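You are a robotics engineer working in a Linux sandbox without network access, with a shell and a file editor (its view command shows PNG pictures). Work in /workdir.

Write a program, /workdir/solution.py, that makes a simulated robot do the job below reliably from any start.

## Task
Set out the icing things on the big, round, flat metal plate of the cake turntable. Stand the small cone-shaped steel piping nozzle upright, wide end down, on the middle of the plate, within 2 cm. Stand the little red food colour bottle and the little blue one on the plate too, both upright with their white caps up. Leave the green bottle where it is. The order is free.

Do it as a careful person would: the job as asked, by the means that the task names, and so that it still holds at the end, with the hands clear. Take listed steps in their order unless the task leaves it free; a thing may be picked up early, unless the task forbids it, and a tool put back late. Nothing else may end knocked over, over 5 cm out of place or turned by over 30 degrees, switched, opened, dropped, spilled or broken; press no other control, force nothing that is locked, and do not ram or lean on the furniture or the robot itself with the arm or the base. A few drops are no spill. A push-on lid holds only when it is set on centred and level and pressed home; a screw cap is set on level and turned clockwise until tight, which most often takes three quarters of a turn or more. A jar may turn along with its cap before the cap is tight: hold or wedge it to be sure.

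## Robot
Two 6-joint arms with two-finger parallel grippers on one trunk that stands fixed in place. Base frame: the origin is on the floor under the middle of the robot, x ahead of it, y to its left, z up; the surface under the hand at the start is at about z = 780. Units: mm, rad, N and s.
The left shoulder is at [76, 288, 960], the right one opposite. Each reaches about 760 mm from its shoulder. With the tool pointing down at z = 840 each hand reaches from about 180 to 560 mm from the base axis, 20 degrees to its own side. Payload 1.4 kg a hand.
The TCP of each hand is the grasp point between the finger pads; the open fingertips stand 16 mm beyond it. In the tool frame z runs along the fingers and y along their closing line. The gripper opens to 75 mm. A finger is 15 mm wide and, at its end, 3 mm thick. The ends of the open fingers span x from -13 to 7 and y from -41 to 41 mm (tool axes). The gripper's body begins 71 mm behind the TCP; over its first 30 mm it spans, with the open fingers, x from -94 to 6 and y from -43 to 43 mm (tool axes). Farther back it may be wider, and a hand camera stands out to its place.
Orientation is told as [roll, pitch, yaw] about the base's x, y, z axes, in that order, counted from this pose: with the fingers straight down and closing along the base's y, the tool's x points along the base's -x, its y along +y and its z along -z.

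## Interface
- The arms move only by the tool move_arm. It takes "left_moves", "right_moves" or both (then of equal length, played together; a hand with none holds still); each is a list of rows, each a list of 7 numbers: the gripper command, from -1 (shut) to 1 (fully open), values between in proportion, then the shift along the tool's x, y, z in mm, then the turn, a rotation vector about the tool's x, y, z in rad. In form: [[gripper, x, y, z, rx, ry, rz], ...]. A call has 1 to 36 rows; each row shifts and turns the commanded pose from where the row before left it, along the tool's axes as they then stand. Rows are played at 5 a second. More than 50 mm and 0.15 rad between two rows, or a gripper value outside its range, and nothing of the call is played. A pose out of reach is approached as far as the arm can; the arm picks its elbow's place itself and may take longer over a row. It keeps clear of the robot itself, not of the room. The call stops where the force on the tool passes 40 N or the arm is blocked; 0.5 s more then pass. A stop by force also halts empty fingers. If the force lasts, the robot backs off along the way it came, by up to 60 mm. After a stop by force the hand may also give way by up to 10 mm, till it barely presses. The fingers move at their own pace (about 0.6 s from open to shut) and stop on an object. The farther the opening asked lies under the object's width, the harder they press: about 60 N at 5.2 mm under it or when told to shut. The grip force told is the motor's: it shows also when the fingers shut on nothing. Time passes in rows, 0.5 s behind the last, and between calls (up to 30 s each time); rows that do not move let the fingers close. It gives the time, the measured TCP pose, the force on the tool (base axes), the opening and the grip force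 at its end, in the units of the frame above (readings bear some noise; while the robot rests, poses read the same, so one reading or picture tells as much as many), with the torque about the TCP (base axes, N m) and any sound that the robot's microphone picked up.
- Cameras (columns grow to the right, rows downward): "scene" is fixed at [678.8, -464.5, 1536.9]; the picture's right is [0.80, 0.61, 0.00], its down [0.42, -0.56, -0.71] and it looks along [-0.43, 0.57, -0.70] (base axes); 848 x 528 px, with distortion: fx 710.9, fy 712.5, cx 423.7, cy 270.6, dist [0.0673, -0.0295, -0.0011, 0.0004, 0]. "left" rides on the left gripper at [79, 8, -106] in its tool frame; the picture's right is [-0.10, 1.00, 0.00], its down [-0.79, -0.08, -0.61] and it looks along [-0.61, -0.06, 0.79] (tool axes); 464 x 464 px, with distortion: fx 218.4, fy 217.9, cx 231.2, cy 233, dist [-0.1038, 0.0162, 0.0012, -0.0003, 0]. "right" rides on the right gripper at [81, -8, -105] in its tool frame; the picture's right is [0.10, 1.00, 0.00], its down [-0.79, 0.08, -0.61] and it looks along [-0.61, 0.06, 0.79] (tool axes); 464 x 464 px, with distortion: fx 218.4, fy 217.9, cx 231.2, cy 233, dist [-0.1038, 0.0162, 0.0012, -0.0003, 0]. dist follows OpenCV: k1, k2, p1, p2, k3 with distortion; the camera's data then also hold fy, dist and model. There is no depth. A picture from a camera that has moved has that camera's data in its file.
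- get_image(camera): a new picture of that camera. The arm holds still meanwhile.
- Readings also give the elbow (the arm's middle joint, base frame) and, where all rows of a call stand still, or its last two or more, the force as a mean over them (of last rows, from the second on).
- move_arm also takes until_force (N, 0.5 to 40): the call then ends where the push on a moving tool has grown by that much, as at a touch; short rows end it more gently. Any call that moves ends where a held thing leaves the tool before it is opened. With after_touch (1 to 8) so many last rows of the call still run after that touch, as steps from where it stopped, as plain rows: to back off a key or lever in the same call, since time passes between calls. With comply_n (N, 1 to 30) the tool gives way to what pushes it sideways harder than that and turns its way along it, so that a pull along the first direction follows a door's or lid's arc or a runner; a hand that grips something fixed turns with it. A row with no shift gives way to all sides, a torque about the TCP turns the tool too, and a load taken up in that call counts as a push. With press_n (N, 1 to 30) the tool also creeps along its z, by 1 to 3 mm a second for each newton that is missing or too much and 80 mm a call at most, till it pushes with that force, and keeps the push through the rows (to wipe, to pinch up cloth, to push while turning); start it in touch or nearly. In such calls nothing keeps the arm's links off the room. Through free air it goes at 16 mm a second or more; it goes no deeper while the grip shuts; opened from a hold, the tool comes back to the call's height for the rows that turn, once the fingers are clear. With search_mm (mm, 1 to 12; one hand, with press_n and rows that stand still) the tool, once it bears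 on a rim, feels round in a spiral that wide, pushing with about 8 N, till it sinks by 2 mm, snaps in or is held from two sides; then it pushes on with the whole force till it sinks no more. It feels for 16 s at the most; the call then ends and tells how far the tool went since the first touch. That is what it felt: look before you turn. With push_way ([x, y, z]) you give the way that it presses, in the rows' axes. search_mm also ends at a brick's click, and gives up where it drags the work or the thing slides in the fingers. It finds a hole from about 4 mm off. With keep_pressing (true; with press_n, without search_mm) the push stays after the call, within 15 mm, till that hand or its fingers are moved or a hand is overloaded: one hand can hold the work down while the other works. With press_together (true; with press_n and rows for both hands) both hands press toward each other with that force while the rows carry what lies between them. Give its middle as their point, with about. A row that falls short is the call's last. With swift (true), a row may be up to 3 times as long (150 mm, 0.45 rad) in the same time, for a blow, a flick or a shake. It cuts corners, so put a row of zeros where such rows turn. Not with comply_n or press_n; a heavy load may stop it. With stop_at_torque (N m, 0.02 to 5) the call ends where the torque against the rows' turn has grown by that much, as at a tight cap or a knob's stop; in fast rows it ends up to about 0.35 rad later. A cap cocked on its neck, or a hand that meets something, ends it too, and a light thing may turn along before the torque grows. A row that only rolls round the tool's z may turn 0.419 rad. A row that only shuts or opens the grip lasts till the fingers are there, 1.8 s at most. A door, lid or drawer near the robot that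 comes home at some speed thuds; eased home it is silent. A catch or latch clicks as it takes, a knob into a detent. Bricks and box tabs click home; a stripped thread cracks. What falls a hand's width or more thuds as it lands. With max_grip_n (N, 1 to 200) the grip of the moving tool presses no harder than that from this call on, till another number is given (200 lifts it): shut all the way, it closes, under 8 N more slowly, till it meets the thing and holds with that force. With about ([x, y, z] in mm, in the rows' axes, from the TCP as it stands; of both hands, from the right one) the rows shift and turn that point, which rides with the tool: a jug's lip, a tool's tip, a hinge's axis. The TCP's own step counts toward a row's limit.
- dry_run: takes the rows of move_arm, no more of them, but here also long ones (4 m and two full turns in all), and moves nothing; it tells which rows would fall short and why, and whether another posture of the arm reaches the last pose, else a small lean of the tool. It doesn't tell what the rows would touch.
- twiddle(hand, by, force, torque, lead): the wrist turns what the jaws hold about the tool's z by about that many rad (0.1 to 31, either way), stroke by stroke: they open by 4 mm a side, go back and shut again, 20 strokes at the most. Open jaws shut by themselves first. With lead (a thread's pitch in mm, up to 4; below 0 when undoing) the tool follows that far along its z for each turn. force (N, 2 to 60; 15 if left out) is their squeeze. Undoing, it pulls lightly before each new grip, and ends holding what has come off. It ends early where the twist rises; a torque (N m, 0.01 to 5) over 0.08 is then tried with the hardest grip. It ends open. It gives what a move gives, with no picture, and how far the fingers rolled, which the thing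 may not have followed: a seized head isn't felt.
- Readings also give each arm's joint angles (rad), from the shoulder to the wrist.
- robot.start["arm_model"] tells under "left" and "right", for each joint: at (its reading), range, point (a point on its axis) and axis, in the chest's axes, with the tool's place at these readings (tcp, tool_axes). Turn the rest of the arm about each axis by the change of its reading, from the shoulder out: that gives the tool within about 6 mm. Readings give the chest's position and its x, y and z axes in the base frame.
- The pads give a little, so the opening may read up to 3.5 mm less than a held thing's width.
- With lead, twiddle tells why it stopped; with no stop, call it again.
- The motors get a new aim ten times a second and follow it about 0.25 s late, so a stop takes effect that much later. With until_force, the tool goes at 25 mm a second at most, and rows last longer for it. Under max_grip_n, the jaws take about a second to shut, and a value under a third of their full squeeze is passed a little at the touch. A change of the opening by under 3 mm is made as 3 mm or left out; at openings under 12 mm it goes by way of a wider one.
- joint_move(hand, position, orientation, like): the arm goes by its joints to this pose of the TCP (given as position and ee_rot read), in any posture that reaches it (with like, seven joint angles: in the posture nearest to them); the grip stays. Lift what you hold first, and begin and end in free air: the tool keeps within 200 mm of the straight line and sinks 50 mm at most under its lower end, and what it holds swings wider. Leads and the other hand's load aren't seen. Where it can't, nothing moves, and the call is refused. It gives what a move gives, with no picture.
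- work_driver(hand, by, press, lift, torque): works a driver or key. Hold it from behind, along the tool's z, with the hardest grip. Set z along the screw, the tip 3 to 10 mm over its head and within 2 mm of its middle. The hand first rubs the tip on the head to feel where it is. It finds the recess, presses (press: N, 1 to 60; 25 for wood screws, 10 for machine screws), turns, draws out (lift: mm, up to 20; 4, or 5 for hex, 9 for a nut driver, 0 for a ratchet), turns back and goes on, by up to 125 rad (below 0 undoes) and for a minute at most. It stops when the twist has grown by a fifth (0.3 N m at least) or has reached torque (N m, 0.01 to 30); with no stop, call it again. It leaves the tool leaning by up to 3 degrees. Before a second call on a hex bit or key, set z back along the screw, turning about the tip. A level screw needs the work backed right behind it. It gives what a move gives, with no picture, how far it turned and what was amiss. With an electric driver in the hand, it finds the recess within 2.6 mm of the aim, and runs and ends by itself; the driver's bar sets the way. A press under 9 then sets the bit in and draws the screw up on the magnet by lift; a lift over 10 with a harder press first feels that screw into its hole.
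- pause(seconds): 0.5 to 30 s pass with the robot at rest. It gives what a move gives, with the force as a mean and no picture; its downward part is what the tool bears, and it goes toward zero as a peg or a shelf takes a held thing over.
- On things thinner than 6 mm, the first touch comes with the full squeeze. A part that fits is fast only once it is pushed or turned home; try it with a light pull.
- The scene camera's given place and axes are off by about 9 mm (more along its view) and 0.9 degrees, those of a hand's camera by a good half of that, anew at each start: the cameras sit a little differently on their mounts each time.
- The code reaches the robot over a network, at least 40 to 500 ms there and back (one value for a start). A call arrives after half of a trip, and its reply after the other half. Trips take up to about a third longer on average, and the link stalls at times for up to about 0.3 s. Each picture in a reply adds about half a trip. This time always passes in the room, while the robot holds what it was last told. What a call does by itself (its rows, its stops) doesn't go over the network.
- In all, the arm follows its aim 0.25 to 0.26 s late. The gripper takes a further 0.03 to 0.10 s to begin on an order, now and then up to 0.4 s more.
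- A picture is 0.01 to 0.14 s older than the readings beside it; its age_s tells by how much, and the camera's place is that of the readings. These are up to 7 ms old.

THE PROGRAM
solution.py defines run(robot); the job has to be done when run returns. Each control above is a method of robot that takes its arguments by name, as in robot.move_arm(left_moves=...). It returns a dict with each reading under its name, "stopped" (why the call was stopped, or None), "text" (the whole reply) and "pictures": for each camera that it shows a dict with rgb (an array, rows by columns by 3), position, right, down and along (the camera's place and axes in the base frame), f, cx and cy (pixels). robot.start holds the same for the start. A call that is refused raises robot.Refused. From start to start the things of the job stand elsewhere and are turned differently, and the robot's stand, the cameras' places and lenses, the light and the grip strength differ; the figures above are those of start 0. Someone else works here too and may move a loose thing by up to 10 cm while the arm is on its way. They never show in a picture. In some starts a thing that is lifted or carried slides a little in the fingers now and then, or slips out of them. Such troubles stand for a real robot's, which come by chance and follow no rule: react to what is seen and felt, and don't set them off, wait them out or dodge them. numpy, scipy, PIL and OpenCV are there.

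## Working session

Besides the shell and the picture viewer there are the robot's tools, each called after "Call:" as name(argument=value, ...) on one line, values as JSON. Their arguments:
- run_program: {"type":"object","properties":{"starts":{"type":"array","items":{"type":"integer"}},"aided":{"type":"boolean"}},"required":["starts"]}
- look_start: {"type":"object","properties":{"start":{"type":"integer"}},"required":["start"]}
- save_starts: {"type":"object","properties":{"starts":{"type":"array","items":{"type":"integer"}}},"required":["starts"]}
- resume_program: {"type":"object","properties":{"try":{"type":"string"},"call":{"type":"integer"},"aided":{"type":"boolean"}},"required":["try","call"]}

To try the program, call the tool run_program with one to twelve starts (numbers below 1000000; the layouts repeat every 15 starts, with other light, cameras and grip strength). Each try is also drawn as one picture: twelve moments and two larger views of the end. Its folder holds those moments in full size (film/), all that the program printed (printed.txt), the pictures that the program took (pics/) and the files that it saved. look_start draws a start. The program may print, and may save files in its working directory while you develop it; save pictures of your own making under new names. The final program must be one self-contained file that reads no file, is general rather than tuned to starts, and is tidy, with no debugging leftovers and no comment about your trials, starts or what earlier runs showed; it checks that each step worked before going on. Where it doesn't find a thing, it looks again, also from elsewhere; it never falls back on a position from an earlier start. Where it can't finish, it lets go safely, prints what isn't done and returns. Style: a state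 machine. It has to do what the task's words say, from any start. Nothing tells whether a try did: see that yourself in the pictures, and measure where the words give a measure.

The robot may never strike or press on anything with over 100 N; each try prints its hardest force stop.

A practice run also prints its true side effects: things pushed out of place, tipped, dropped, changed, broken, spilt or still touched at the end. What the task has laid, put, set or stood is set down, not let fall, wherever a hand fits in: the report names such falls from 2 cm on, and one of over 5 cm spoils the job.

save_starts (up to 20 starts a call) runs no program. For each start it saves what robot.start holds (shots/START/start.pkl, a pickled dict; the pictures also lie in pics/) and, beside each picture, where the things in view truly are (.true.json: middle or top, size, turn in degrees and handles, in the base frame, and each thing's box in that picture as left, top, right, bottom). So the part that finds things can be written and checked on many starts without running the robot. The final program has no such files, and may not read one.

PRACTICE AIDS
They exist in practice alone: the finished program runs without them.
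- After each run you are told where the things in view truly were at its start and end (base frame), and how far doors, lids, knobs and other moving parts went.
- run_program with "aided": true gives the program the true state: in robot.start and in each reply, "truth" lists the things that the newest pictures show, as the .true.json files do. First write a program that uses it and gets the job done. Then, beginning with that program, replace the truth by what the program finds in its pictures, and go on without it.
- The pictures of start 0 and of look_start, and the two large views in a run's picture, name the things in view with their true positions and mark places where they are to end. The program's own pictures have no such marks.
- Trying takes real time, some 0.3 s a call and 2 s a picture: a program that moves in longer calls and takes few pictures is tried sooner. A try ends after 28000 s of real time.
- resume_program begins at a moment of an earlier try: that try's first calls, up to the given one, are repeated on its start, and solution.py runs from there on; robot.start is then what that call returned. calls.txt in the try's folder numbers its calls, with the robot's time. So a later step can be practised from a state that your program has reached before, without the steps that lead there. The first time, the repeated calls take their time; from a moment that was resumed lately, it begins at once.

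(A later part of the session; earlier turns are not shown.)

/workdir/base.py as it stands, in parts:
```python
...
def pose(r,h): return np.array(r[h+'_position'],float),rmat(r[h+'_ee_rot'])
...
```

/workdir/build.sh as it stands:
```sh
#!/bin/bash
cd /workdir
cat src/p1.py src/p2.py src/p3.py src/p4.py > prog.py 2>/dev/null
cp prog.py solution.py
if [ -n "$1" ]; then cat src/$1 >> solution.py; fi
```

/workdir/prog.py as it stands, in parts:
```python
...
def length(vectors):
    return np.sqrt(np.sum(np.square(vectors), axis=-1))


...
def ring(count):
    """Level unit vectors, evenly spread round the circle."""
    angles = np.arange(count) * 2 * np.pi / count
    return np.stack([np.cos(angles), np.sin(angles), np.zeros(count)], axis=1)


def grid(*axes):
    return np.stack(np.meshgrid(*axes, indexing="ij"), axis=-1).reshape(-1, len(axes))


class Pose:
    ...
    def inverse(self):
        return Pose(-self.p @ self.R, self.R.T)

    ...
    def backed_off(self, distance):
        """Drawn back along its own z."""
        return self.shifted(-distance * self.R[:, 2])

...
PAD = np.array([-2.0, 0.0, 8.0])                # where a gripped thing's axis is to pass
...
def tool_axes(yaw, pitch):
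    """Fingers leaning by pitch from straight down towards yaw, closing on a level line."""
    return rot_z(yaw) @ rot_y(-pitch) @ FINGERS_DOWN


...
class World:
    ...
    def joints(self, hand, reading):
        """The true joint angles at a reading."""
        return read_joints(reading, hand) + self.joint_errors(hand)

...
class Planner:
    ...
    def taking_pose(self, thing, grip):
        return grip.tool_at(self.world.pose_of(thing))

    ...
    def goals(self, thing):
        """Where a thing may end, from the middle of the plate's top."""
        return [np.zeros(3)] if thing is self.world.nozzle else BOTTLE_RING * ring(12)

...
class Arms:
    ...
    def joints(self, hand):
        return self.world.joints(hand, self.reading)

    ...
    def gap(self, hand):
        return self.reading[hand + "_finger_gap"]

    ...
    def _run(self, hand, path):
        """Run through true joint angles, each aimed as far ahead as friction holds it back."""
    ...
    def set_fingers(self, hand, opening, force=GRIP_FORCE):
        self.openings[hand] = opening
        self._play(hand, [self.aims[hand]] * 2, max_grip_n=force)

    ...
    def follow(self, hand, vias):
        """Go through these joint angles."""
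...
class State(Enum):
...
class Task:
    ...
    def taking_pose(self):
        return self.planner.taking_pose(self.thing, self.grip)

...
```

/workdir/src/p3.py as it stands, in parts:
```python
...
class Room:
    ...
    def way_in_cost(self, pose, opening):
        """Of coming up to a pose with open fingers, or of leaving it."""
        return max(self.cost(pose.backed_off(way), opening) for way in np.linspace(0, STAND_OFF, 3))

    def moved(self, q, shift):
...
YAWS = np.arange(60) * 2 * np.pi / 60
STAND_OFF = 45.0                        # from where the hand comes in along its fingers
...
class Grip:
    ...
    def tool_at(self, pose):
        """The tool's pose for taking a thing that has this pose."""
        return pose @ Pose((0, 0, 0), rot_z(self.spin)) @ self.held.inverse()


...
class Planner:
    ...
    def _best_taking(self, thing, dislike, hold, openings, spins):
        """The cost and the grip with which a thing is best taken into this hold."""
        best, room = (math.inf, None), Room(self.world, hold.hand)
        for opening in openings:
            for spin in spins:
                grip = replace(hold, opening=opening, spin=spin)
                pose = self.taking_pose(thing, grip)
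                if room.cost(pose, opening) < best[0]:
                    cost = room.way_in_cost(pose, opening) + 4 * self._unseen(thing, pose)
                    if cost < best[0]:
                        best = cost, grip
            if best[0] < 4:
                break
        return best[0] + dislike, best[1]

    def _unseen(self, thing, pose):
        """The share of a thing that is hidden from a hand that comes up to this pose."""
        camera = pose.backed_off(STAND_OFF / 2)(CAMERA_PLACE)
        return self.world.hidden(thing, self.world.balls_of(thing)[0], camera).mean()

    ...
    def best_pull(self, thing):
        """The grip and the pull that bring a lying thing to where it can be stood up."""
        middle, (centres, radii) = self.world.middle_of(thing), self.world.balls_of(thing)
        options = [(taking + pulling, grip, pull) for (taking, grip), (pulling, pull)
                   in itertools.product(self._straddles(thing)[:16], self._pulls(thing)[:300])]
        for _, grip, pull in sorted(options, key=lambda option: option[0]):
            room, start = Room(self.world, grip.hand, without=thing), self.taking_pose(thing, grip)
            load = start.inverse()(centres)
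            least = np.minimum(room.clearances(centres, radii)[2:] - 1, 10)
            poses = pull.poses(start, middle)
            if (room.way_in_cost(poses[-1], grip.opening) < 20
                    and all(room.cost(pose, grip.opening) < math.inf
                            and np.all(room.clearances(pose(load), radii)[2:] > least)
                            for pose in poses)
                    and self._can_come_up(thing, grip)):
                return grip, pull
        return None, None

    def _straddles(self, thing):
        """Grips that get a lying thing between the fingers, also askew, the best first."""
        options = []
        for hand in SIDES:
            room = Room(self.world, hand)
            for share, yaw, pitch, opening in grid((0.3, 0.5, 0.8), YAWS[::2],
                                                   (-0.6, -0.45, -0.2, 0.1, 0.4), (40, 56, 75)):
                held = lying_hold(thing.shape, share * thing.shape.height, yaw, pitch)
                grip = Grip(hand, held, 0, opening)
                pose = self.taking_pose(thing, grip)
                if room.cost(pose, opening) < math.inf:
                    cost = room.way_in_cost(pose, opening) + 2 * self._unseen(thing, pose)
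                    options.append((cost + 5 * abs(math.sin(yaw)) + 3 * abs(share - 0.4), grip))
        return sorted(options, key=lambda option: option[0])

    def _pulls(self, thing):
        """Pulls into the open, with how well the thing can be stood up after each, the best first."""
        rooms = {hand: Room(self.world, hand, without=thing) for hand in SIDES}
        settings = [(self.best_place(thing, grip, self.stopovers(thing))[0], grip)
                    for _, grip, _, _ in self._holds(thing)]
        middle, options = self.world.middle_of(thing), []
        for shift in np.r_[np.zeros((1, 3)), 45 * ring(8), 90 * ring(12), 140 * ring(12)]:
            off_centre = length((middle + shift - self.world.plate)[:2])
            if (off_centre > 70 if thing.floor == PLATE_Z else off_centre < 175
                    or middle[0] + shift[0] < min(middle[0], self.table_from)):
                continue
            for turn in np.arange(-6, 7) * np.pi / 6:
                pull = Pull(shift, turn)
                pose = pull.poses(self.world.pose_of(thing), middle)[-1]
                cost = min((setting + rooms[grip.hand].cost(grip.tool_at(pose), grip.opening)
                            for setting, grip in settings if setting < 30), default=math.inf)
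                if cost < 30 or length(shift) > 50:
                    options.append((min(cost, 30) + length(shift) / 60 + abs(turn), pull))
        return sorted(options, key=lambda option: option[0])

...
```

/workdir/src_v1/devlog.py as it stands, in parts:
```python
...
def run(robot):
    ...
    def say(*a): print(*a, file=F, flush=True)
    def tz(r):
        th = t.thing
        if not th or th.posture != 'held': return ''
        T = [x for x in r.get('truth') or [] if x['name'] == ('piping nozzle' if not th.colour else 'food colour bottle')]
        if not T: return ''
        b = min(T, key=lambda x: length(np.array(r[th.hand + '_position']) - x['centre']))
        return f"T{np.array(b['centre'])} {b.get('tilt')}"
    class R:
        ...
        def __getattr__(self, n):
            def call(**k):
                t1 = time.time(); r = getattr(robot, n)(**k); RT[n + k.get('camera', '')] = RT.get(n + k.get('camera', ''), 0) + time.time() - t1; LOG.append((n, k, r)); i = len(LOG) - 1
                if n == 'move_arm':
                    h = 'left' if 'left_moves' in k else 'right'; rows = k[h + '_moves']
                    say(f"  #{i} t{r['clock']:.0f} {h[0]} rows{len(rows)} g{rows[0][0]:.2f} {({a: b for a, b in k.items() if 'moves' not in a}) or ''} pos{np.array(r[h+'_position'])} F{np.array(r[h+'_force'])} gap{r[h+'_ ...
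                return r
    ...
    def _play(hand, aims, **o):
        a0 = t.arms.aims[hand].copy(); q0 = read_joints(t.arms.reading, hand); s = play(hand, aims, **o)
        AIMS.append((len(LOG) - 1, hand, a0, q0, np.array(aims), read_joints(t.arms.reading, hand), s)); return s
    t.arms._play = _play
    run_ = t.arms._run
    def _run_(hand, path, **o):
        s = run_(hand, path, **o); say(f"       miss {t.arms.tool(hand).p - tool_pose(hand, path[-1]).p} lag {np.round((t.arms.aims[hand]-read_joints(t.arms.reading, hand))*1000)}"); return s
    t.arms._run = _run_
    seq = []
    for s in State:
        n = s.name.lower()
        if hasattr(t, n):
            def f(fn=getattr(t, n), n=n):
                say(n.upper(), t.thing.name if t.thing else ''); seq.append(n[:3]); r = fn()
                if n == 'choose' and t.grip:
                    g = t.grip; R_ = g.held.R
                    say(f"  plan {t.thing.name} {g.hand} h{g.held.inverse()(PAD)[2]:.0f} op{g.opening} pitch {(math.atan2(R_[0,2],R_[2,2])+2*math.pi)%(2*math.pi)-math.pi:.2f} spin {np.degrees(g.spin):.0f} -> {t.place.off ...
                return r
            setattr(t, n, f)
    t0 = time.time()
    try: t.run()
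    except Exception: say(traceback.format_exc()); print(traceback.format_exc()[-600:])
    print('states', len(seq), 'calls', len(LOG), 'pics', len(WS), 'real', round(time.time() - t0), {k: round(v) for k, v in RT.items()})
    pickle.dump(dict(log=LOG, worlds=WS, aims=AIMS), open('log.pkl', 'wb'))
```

```bash
cd /workdir; python3 - <<'E'
p=open('/workdir/src/p3.py').read()
p=p.replace('''            for share, yaw, pitch, opening in grid((0.3, 0.5, 0.8), YAWS[::2],
                                                   (-0.6, -0.45, -0.2, 0.1, 0.4), (40, 56, 75)):''','''            for share, yaw, pitch, opening in grid((0.2, 0.35, 0.5, 0.65, 0.85), YAWS[::2],
                                                   (-0.6, -0.45, -0.2, 0.1, 0.4, 0.6, 0.8),
                                                   (40, 56, 75)):''')
p=p.replace('''        for shift in np.r_[np.zeros((1, 3)), 45 * ring(8), 90 * ring(12), 140 * ring(12)]:''','''        for shift in np.r_[[(0, 0, 0)], 45 * ring(8), 90 * ring(12), 140 * ring(16), 190 * ring(16)]:''')
p=p.replace('''                cost = min((setting + rooms[grip.hand].cost(grip.tool_at(pose), grip.opening)
                            for setting, grip in settings if setting < 30), default=math.inf)
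                if cost < 30 or length(shift) > 50:
''','''                cost = min((setting + rooms[grip.hand].way_in_cost(grip.tool_at(pose), grip.opening)
                            for setting, grip in settings if setting < 30), default=math.inf)
                if length(shift) > 50 or cost < 30 and (turn or shift.any()):
''')
p=p.replace('''        return max(self.cost(pose.backed_off(way), opening) for way in np.linspace(0, STAND_OFF, 3))
''','''        worst = 0
        for way in (0, STAND_OFF / 2, STAND_OFF):
            if worst < math.inf:
                worst = max(worst, self.cost(pose.backed_off(way), opening))
        return worst
''')
p=p.replace("and all(room.cost(pose, grip.opening) < math.inf","and all(room.cost(pose, 30) < math.inf")
p=p.replace("self._straddles(thing)[:16], self._pulls(thing)[:300]","self._straddles(thing)[:24], self._pulls(thing)")
p=p.replace('''                if room.cost(pose, opening) < math.inf:
                    cost = room.way_in_cost(pose, opening) + 2 * self._unseen(thing, pose)
                    options.append((cost + 5 * abs(math.sin(yaw)) + 3 * abs(share - 0.4), grip))
''','''                cost = room.way_in_cost(pose, opening)
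                if cost < math.inf:
                    cost += 5 * abs(math.sin(yaw)) + 3 * abs(share - 0.4)
                    options.append((cost + 2 * self._unseen(thing, pose), grip))
''')
open('/workdir/src/p3.py','w').write(p)
E
./build.sh; export OMP_NUM_THREADS=1 OPENBLAS_NUM_THREADS=1; (timeout 550 python3 t_lieplan.py 1 30 > v/a.txt 2>&1 &  timeout 550 python3 t_lieplan.py 2 30 > v/b.txt 2>&1; wait); cat v/a.txt v/b.txt | sed 's/ u0.0//g; s/op[0-9]* //g; s/\.\]/]/g; s/  */ /g' | grep -v ' ok '; cat v/a.txt v/b.txt | awk '{print $4}' | sort -n | tail -3
```

```text
6 pip FAIL 5s z780 r112@-148 a165: 
7 pip FAIL 6s z780 r127@-112 a283: 
11 blu FAIL 3s z780 r251@-44 a92: 
3 blu FAIL 6s z874 r89@-43 a350: PULL l [-90. 0] 0
11 blu FAIL 3s z780 r232@-44 a347: 
1 blu FAIL 3s z780 r224@-47 a303: 
24 30
8 blu FAIL 3s z874 r111@-86 a228: 
8 red FAIL 3s z874 r57@-82 a299: 
14 red FAIL 6s z780 r126@171 a23: 
13 pip FAIL 9s z780 r215@-132 a205: 
26 30
9s
9s
10s
```

```bash
cd /workdir; python3 - <<'E'
p=open('src/devlog.py').read()
a=p.index("                if n == 'choose' and t.grip:"); b=p.index("                return r\n            setattr")
p=p[:a]+'''                if n == 'choose' and r is State.APPROACH:
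                    g = t.grip; R_ = g.held.R; P_ = t.taking_pose()
                    say(f"  plan {t.thing.name} {t.thing.posture} {g.hand} h{g.held.inverse()(PAD)[2]:.0f} op{g.opening} pitch {math.atan2(-P_.R[2,0],-P_.R[2,2]):.2f} spin {np.degrees(g.spin):.0f} -> {t.way}")
                    if t.moves and (t.thing.posture == 'lying' or not any(length(getattr(t.way, 'offset', 0) - o) < 1 for o in t.planner.goals(t.thing))): NOTES.append(t.thing.name[:3] + (' pull' if isinstance(t.way, Pull) else ' ' + t.thing.posture))
'''+p[b:]
p=p.replace("    seq = []\n","""    seq = []; NOTES = []
    if globals().get('DROPS'):
        rng = np.random.default_rng(int(abs(robot.start['pictures']['scene']['position'][0]) * 100) + DROPS); done = set(); follow = t.arms.follow
        def _follow(hand, vias):
            th = t.thing
            if seq[-1] == 'car' and th not in done and len(vias) > 6:
                done.add(th)
                if rng.random() < DROP_SHARE[th.name[0]]:
                    k = int(rng.integers(3, len(vias))); follow(hand, vias[:k]); gap = t.arms.gap(hand)
                    t.arms.openings[hand] = gap + 9; t.arms._run(hand, np.array([t.arms.joints(hand), vias[k]])); t.arms.set_fingers(hand, 0)
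                    NOTES.append('DEVDROP ' + th.name[:3]); say('  DEV DROP'); return
            follow(hand, vias)
        t.arms.follow = _follow
""")
p=p.replace("print('states', len(seq), 'calls', len(LOG), 'pics', len(WS), 'real', round(time.time() - t0), {k: round(v) for k, v in RT.items()})","print('states', len(seq), 'pics', len(WS), 'real', round(time.time() - t0), NOTES)")
p=p.replace("    def tz(r):","    def print(*a): say('  PRINT', *a); __builtins__['print'](*a) if isinstance(__builtins__, dict) else __builtins__.print(*a)\n    globals()['print'] = print\n    def tz(r):")
p=p.replace("('STOP ' + str(r['stopped'])) if r['stopped'] else ''","('STOP ' + str(r['stopped'])) if r['stopped'] else '', [b for a, b in r.items() if 'out of reach' in a] or ''")
open('src/devlog.py','w').write(p)
open('build.sh','w').write('''#!/bin/bash
cd /workdir
cat src/p1.py src/p2.py src/p3.py src/p4.py > prog.py 2>/dev/null
cp prog.py solution.py
if [ -n "$1" ]; then cat src/$1 >> solution.py; echo "$2" >> solution.py; fi
''')
E
./build.sh devlog.py "DROPS=1; DROP_SHARE=dict(p=1,r=.5,b=.5)"; tail -3 solution.py
```

```text
    print('states', len(seq), 'pics', len(WS), 'real', round(time.time() - t0), NOTES)
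    pickle.dump(dict(log=LOG, worlds=WS, aims=AIMS), open('log.pkl', 'wb'))
DROPS=1; DROP_SHARE=dict(p=1,r=.5,b=.5)
```

Call:
run_program(starts=[30,34,42], aided=true)

```text
start 30: the program crashed; ended at 0 s after 0 calls; force stops 0; side effects: none; picture: runs/013_start30/film.png
truly, at the start (base frame, mm): piping nozzle middle [332.0, 170.0, 801.0], turned -122.0 degrees; cake turntable plate top top [488.0, 100.0, 874.0], turned 90.0 degrees; food colour bottle middle [334.0, -56.0, 817.0], turned 160.0 degrees; food colour bottle middle [571.0, -23.0, 817.0], turned 172.0 degrees; oil dish middle [420.0, -460.0, 798.0], turned 90.0 degrees; cake turntable plate middle [488.0, 100.0, 868.0], turned to -0.0 degrees (shut 0.0, open 360.0); small baking tin middle [640.0, -460.0, 787.0], turned 90.0 degrees; food colour bottle middle [668.0, -140.0, 817.0], turned 90.0 degrees; cake turntable middle [488.0, 100.0, 820.0], turned -90.0 degrees; pastry brush middle [800.0, -300.0, 785.0], turned 90.0 degrees
truly, at the end (base frame, mm): piping nozzle middle [332.0, 170.0, 801.0], turned -122.0 degrees; cake turntable plate top top [488.0, 100.0, 874.0], turned 90.0 degrees; food colour bottle middle [334.0, -56.0, 817.0], turned 160.0 degrees; food colour bottle middle [571.0, -23.0, 817.0], turned 172.0 degrees; oil dish middle [420.0, -460.0, 798.0], turned 90.0 degrees; cake turntable plate middle [488.0, 100.0, 868.0], turned to -0.0 degrees (shut 0.0, open 360.0); small baking tin middle [640.0, -460.0, 787.0], turned 90.0 degrees; food colour bottle middle [668.0, -140.0, 817.0], turned 90.0 degrees; cake turntable middle [488.0, 100.0, 820.0], turned -90.0 degrees; pastry brush middle [800.0, -300.0, 785.0], turned 90.0 degrees
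truly, parts that move: cake turntable plate turns from 0 (shut) to 360 (open) degrees: -0 at the start, -0 to -0 on the way, -0 at the end
Traceback (most recent call last):
  File "solution.py", line 1935, in run
    try: t.run()
         ~~~~~^^
  File "solution.py", line 1549, in run
    self.world.update(View(camera, self.robot.start["pictures"][camera], self.robot.start))
    ~~~~~~~~~~~~~~~~~^^^^^^^^^^^^^^^^^^^^^^^^^^^^^^^^^^^^^^^^^^^^^^^^^^^^^^^^^^^^^^^^^^^^^^
  File "solution.py", line 1896, in update
    say(f"  #{len(LOG)-1} LOOK {view.name} {time.time()-t0:.1f}s {sc} plate{w.plate[:2]}" + (f" err{w.plate[:2]-T[0]['centre'][:2]}" if T else ''), *[f"| {th.name[:3]}{'+' if th in seen else '-'}{th.sightings} {th.posture and th.posture[:2]} " + (f"{w.x[th.slot]*(1,1,57.3)}" if th.posture else '') + (truth_of(th) if th in seen else '') for th in w.things if th in seen or not th.posture or th is t.thing])
    ~~~^^^^^^^^^^^^^^^^^^^^^^^^^^^^^^^^^^^^^^^^^^^^^^^^^^^^^^^^^^^^^^^^^^^^^^^^^^^^^^^^^^^^^^^^^^^^^^^^^^^^^^^^^^^^^^^^^^^^^^^^^^^^^^^^^^^^^^^^^^^^^^^^^^^^^^^^^^^^^^^^^^^^^^^^^^^^^^^^^^^^^^^^^^^^^^^^^^^^^^^^^^^^^^^^^^^^^^^^^^^^^^^^^^^^^^^^^^^^^^^^^^^^^^^^^^^^^^^^^^^^^^^^^^^^^^^^^^^^^^^^^^^^^^^^^^^^^^^^^^^^^^^^^^^^^^^^^^^^^^^^^^^^^^^^^^^^^^^^^^^^^^^^^^^^^^^^^^^^^^^^^^^^^^^^^^^^^^^^^^^^^^^^^^^^^^^^^^^^^^^^
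  File "solution.py", line 1861, in say
    def say(*a): print(*a, file=F, flush=True)
                 ~~~~~^^^^^^^^^^^^^^^^^^^^^^^^
TypeError: run.<locals>.print() got an unexpected keyword argument 'file'

During handling of the above exception, another exception occurred:

Traceback (most recent call last):
  File "solution.py", line 1936, in run
    except Exception: say(traceback.format_exc()); print(traceback.format_exc()[-600:])
                      ~~~^^^^^^^^^^^^^^^^^^^^^^^^
  File "solution.py", line 1861, in say
    def say(*a): print(*a, file=F, flush=True)
                 ~~~~~^^^^^^^^^^^^^^^^^^^^^^^^
TypeError: run.<locals>.print() got an unexpected keyword argument 'file'

start 34: the program crashed; ended at 0 s after 0 calls; force stops 0; side effects: none; picture: runs/013_start34/film.png
truly, at the start (base frame, mm): piping nozzle middle [333.0, 144.0, 801.0], turned -73.0 degrees; cake turntable plate top top [470.0, 232.0, 874.0], turned 90.0 degrees; food colour bottle middle [342.0, 216.0, 817.0], turned 110.0 degrees; food colour bottle middle [554.0, -6.0, 817.0], turned -51.0 degrees; oil dish middle [370.0, -410.0, 798.0], turned 90.0 degrees; small baking tin middle [590.0, -410.0, 787.0], turned 90.0 degrees; cake turntable plate middle [470.0, 232.0, 868.0], turned to -0.0 degrees (shut 0.0, open 360.0); cake turntable middle [470.0, 232.0, 820.0], turned -90.0 degrees; pastry brush middle [750.0, -250.0, 785.0], turned 90.0 degrees; food colour bottle middle [650.0, -8.0, 817.0], turned 90.0 degrees; dumpling wrapper press middle [495.0, 550.0, 808.0], turned -90.0 degrees
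truly, at the end (base frame, mm): piping nozzle middle [333.0, 144.0, 801.0], turned -73.0 degrees; cake turntable plate top top [470.0, 232.0, 874.0], turned 90.0 degrees; food colour bottle middle [342.0, 216.0, 817.0], turned 110.0 degrees; food colour bottle middle [554.0, -6.0, 817.0], turned -51.0 degrees; oil dish middle [370.0, -410.0, 798.0], turned 90.0 degrees; small baking tin middle [590.0, -410.0, 787.0], turned 90.0 degrees; cake turntable plate middle [470.0, 232.0, 868.0], turned to -0.0 degrees (shut 0.0, open 360.0); cake turntable middle [470.0, 232.0, 820.0], turned -90.0 degrees; pastry brush middle [750.0, -250.0, 785.0], turned 90.0 degrees; food colour bottle middle [650.0, -8.0, 817.0], turned 90.0 degrees; dumpling wrapper press middle [495.0, 550.0, 808.0], turned -90.0 degrees
truly, parts that move: cake turntable plate turns from 0 (shut) to 360 (open) degrees: -0 at the start, -0 to -0 on the way, -0 at the end
Traceback (most recent call last):
  File "solution.py", line 1935, in run
    try: t.run()
         ~~~~~^^
  File "solution.py", line 1549, in run
    self.world.update(View(camera, self.robot.start["pictures"][camera], self.robot.start))
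    ~~~~~~~~~~~~~~~~~^^^^^^^^^^^^^^^^^^^^^^^^^^^^^^^^^^^^^^^^^^^^^^^^^^^^^^^^^^^^^^^^^^^^^^
  File "solution.py", line 1896, in update
    say(f"  #{len(LOG)-1} LOOK {view.name} {time.time()-t0:.1f}s {sc} plate{w.plate[:2]}" + (f" err{w.plate[:2]-T[0]['centre'][:2]}" if T else ''), *[f"| {th.name[:3]}{'+' if th in seen else '-'}{th.sightings} {th.posture and th.posture[:2]} " + (f"{w.x[th.slot]*(1,1,57.3)}" if th.posture else '') + (truth_of(th) if th in seen else '') for th in w.things if th in seen or not th.posture or th is t.thing])
    ~~~^^^^^^^^^^^^^^^^^^^^^^^^^^^^^^^^^^^^^^^^^^^^^^^^^^^^^^^^^^^^^^^^^^^^^^^^^^^^^^^^^^^^^^^^^^^^^^^^^^^^^^^^^^^^^^^^^^^^^^^^^^^^^^^^^^^^^^^^^^^^^^^^^^^^^^^^^^^^^^^^^^^^^^^^^^^^^^^^^^^^^^^^^^^^^^^^^^^^^^^^^^^^^^^^^^^^^^^^^^^^^^^^^^^^^^^^^^^^^^^^^^^^^^^^^^^^^^^^^^^^^^^^^^^^^^^^^^^^^^^^^^^^^^^^^^^^^^^^^^^^^^^^^^^^^^^^^^^^^^^^^^^^^^^^^^^^^^^^^^^^^^^^^^^^^^^^^^^^^^^^^^^^^^^^^^^^^^^^^^^^^^^^^^^^^^^^^^^^^^^^
  File "solution.py", line 1861, in say
    def say(*a): print(*a, file=F, flush=True)
                 ~~~~~^^^^^^^^^^^^^^^^^^^^^^^^
TypeError: run.<locals>.print() got an unexpected keyword argument 'file'

During handling of the above exception, another exception occurred:

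Traceback (most recent call last):
  File "solution.py", line 1936, in run
    except Exception: say(traceback.format_exc()); print(traceback.format_exc()[-600:])
                      ~~~^^^^^^^^^^^^^^^^^^^^^^^^
  File "solution.py", line 1861, in say
    def say(*a): print(*a, file=F, flush=True)
                 ~~~~~^^^^^^^^^^^^^^^^^^^^^^^^
TypeError: run.<locals>.print() got an unexpected keyword argument 'file'

start 42: the program crashed; ended at 0 s after 0 calls; force stops 0; side effects: none; picture: runs/013_start42/film.png
truly, at the start (base frame, mm): piping nozzle middle [333.0, 158.0, 801.0], turned 36.0 degrees; cake turntable plate top top [483.0, 150.0, 874.0], turned 90.0 degrees; food colour bottle middle [387.0, -31.0, 817.0], turned -146.0 degrees; food colour bottle middle [464.0, -58.0, 817.0], turned -63.0 degrees; oil dish middle [420.0, -410.0, 798.0], turned 90.0 degrees; cake turntable plate middle [483.0, 150.0, 868.0], turned to -0.0 degrees (shut 0.0, open 360.0); small baking tin middle [640.0, -410.0, 787.0], turned 90.0 degrees; cake turntable middle [483.0, 150.0, 820.0], turned -90.0 degrees; food colour bottle middle [663.0, -90.0, 817.0], turned 90.0 degrees
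truly, at the end (base frame, mm): piping nozzle middle [333.0, 158.0, 801.0], turned 36.0 degrees; cake turntable plate top top [483.0, 150.0, 874.0], turned 90.0 degrees; food colour bottle middle [387.0, -31.0, 817.0], turned -146.0 degrees; food colour bottle middle [464.0, -58.0, 817.0], turned -63.0 degrees; oil dish middle [420.0, -410.0, 798.0], turned 90.0 degrees; cake turntable plate middle [483.0, 150.0, 868.0], turned to -0.0 degrees (shut 0.0, open 360.0); small baking tin middle [640.0, -410.0, 787.0], turned 90.0 degrees; cake turntable middle [483.0, 150.0, 820.0], turned -90.0 degrees; food colour bottle middle [663.0, -90.0, 817.0], turned 90.0 degrees
truly, parts that move: cake turntable plate turns from 0 (shut) to 360 (open) degrees: -0 at the start, -0 to -0 on the way, -0 at the end
Traceback (most recent call last):
  File "solution.py", line 1935, in run
    try: t.run()
         ~~~~~^^
  File "solution.py", line 1549, in run
    self.world.update(View(camera, self.robot.start["pictures"][camera], self.robot.start))
    ~~~~~~~~~~~~~~~~~^^^^^^^^^^^^^^^^^^^^^^^^^^^^^^^^^^^^^^^^^^^^^^^^^^^^^^^^^^^^^^^^^^^^^^
  File "solution.py", line 1896, in update
    say(f"  #{len(LOG)-1} LOOK {view.name} {time.time()-t0:.1f}s {sc} plate{w.plate[:2]}" + (f" err{w.plate[:2]-T[0]['centre'][:2]}" if T else ''), *[f"| {th.name[:3]}{'+' if th in seen else '-'}{th.sightings} {th.posture and th.posture[:2]} " + (f"{w.x[th.slot]*(1,1,57.3)}" if th.posture else '') + (truth_of(th) if th in seen else '') for th in w.things if th in seen or not th.posture or th is t.thing])
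    ~~~^^^^^^^^^^^^^^^^^^^^^^^^^^^^^^^^^^^^^^^^^^^^^^^^^^^^^^^^^^^^^^^^^^^^^^^^^^^^^^^^^^^^^^^^^^^^^^^^^^^^^^^^^^^^^^^^^^^^^^^^^^^^^^^^^^^^^^^^^^^^^^^^^^^^^^^^^^^^^^^^^^^^^^^^^^^^^^^^^^^^^^^^^^^^^^^^^^^^^^^^^^^^^^^^^^^^^^^^^^^^^^^^^^^^^^^^^^^^^^^^^^^^^^^^^^^^^^^^^^^^^^^^^^^^^^^^^^^^^^^^^^^^^^^^^^^^^^^^^^^^^^^^^^^^^^^^^^^^^^^^^^^^^^^^^^^^^^^^^^^^^^^^^^^^^^^^^^^^^^^^^^^^^^^^^^^^^^^^^^^^^^^^^^^^^^^^^^^^^^^^
  File "solution.py", line 1861, in say
    def say(*a): print(*a, file=F, flush=True)
                 ~~~~~^^^^^^^^^^^^^^^^^^^^^^^^
TypeError: run.<locals>.print() got an unexpected keyword argument 'file'

During handling of the above exception, another exception occurred:

Traceback (most recent call last):
  File "solution.py", line 1936, in run
    except Exception: say(traceback.format_exc()); print(traceback.format_exc()[-600:])
                      ~~~^^^^^^^^^^^^^^^^^^^^^^^^
  File "solution.py", line 1861, in say
    def say(*a): print(*a, file=F, flush=True)
                 ~~~~~^^^^^^^^^^^^^^^^^^^^^^^^
TypeError: run.<locals>.print() got an unexpected keyword argument 'file'
```

```bash
cd /workdir && cat build.sh && cat src/devlog.py && wc -l src/*.py
```

```text
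#!/bin/bash
cd /workdir
cat src/p1.py src/p2.py src/p3.py src/p4.py > prog.py 2>/dev/null
cp prog.py solution.py
if [ -n "$1" ]; then cat src/$1 >> solution.py; echo "$2" >> solution.py; fi

# ======== DEV WRAPPER (not part of the final program)
_run = run
def run(robot):
    import pickle, time, traceback
    np.set_printoptions(suppress=True, linewidth=200, precision=1)
    LOG = [('start', None, robot.start)]
    RT = {}
    F = open('dev.txt', 'w')
    def say(*a): print(*a, file=F, flush=True)
    def print(*a): say('  PRINT', *a); __builtins__['print'](*a) if isinstance(__builtins__, dict) else __builtins__.print(*a)
    globals()['print'] = print
    def tz(r):
        th = t.thing
        if not th or th.posture != 'held': return ''
        T = [x for x in r.get('truth') or [] if x['name'] == ('piping nozzle' if not th.colour else 'food colour bottle')]
        if not T: return ''
        b = min(T, key=lambda x: length(np.array(r[th.hand + '_position']) - x['centre']))
        return f"T{np.array(b['centre'])} {b.get('tilt')}"
    class R:
        Refused = robot.Refused; start = robot.start
        def __getattr__(self, n):
            def call(**k):
                t1 = time.time(); r = getattr(robot, n)(**k); RT[n + k.get('camera', '')] = RT.get(n + k.get('camera', ''), 0) + time.time() - t1; LOG.append((n, k, r)); i = len(LOG) - 1
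                if n == 'move_arm':
                    h = 'left' if 'left_moves' in k else 'right'; rows = k[h + '_moves']
                    say(f"  #{i} t{r['clock']:.0f} {h[0]} rows{len(rows)} g{rows[0][0]:.2f} {({a: b for a, b in k.items() if 'moves' not in a}) or ''} pos{np.array(r[h+'_position'])} F{np.array(r[h+'_force'])} gap{r[h+'_finger_gap']} gf{r[h+'_gripper_force']}", ('STOP ' + str(r['stopped'])) if r['stopped'] else '', [b for a, b in r.items() if 'out of reach' in a] or '', [str(a) + str(b) for a, b in r.items() if 'sound' in a or 'hear' in a] or '', tz(r))
                return r
            return call
    t = Task(R()); w = t.world
    def truth_of(th):
        T = LOG[-1][2].get('truth') or []
        T = [x for x in T if x['name'] == ('piping nozzle' if not th.colour else 'food colour bottle')]
        if not T or not th.posture: return ''
        P = w.pose_of(th)
        if th.posture == 'held': P = t.arms.tool(th.hand) @ P
        c = P(th.shape.height / 2 * UP); b = min(T, key=lambda x: length(c - x['centre']))
        return f" err{c - b['centre']} tilt{b.get('tilt')}" if length(c - b['centre']) < 60 else ' err?'
    up = w.update; acc = w._accept; sc = []
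    def accept(fit): sc.append(round(float(fit.score), 2)); acc(fit)
    w._accept = accept
    def update(view):
        sc.clear(); t0 = time.time(); seen = up(view)
        T = [x for x in (LOG[-1][2].get('truth') or []) if x['name'] == 'cake turntable plate']
        say(f"  #{len(LOG)-1} LOOK {view.name} {time.time()-t0:.1f}s {sc} plate{w.plate[:2]}" + (f" err{w.plate[:2]-T[0]['centre'][:2]}" if T else ''), *[f"| {th.name[:3]}{'+' if th in seen else '-'}{th.sightings} {th.posture and th.posture[:2]} " + (f"{w.x[th.slot]*(1,1,57.3)}" if th.posture else '') + (truth_of(th) if th in seen else '') for th in w.things if th in seen or not th.posture or th is t.thing])
        LOG.append(('world', (w.x.copy(), w.P.copy(), [(th.posture, th.floor, th.hand, th.sightings) for th in w.things], {h: a.copy() for h, a in t.arms.aims.items()}), None)); WS.append((len(LOG) - 2, LOG.pop()))
        return seen
    WS = []
    w.update = update
    play = t.arms._play; AIMS = []
    def _play(hand, aims, **o):
        a0 = t.arms.aims[hand].copy(); q0 = read_joints(t.arms.reading, hand); s = play(hand, aims, **o)
        AIMS.append((len(LOG) - 1, hand, a0, q0, np.array(aims), read_joints(t.arms.reading, hand), s)); return s
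    t.arms._play = _play
    run_ = t.arms._run
    def _run_(hand, path, **o):
        s = run_(hand, path, **o); say(f"       miss {t.arms.tool(hand).p - tool_pose(hand, path[-1]).p} lag {np.round((t.arms.aims[hand]-read_joints(t.arms.reading, hand))*1000)}"); return s
    t.arms._run = _run_
    seq = []; NOTES = []
    if globals().get('DROPS'):
        rng = np.random.default_rng(int(abs(robot.start['pictures']['scene']['position'][0]) * 100) + DROPS); done = set(); follow = t.arms.follow
        def _follow(hand, vias):
            th = t.thing
            if seq[-1] == 'car' and th not in done and len(vias) > 6:
                done.add(th)
                if rng.random() < DROP_SHARE[th.name[0]]:
                    k = int(rng.integers(3, len(vias))); follow(hand, vias[:k]); gap = t.arms.gap(hand)
                    t.arms.openings[hand] = gap + 9; t.arms._run(hand, np.array([t.arms.joints(hand), vias[k]])); t.arms.set_fingers(hand, 0)
                    NOTES.append('DEVDROP ' + th.name[:3]); say('  DEV DROP'); return
            follow(hand, vias)
        t.arms.follow = _follow
    for s in State:
        n = s.name.lower()
        if hasattr(t, n):
            def f(fn=getattr(t, n), n=n):
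                say(n.upper(), t.thing.name if t.thing else ''); seq.append(n[:3]); r = fn()
                if n == 'choose' and r is State.APPROACH:
                    g = t.grip; R_ = g.held.R; P_ = t.taking_pose()
                    say(f"  plan {t.thing.name} {t.thing.posture} {g.hand} h{g.held.inverse()(PAD)[2]:.0f} op{g.opening} pitch {math.atan2(-P_.R[2,0],-P_.R[2,2]):.2f} spin {np.degrees(g.spin):.0f} -> {t.way}")
                    if t.moves and (t.thing.posture == 'lying' or not any(length(getattr(t.way, 'offset', 0) - o) < 1 for o in t.planner.goals(t.thing))): NOTES.append(t.thing.name[:3] + (' pull' if isinstance(t.way, Pull) else ' ' + t.thing.posture))
                return r
            setattr(t, n, f)
    t0 = time.time()
    try: t.run()
    except Exception: say(traceback.format_exc()); print(traceback.format_exc()[-600:])
    print('states', len(seq), 'pics', len(WS), 'real', round(time.time() - t0), NOTES)
    pickle.dump(dict(log=LOG, worlds=WS, aims=AIMS), open('log.pkl', 'wb'))
   20 src/collect.py
   87 src/devlog.py
   25 src/dry.py
   26 src/fric.py
  300 src/p1.py
  687 src/p2.py
  404 src/p3.py
  460 src/p4.py
   59 src/topple.py
 2068 total
```

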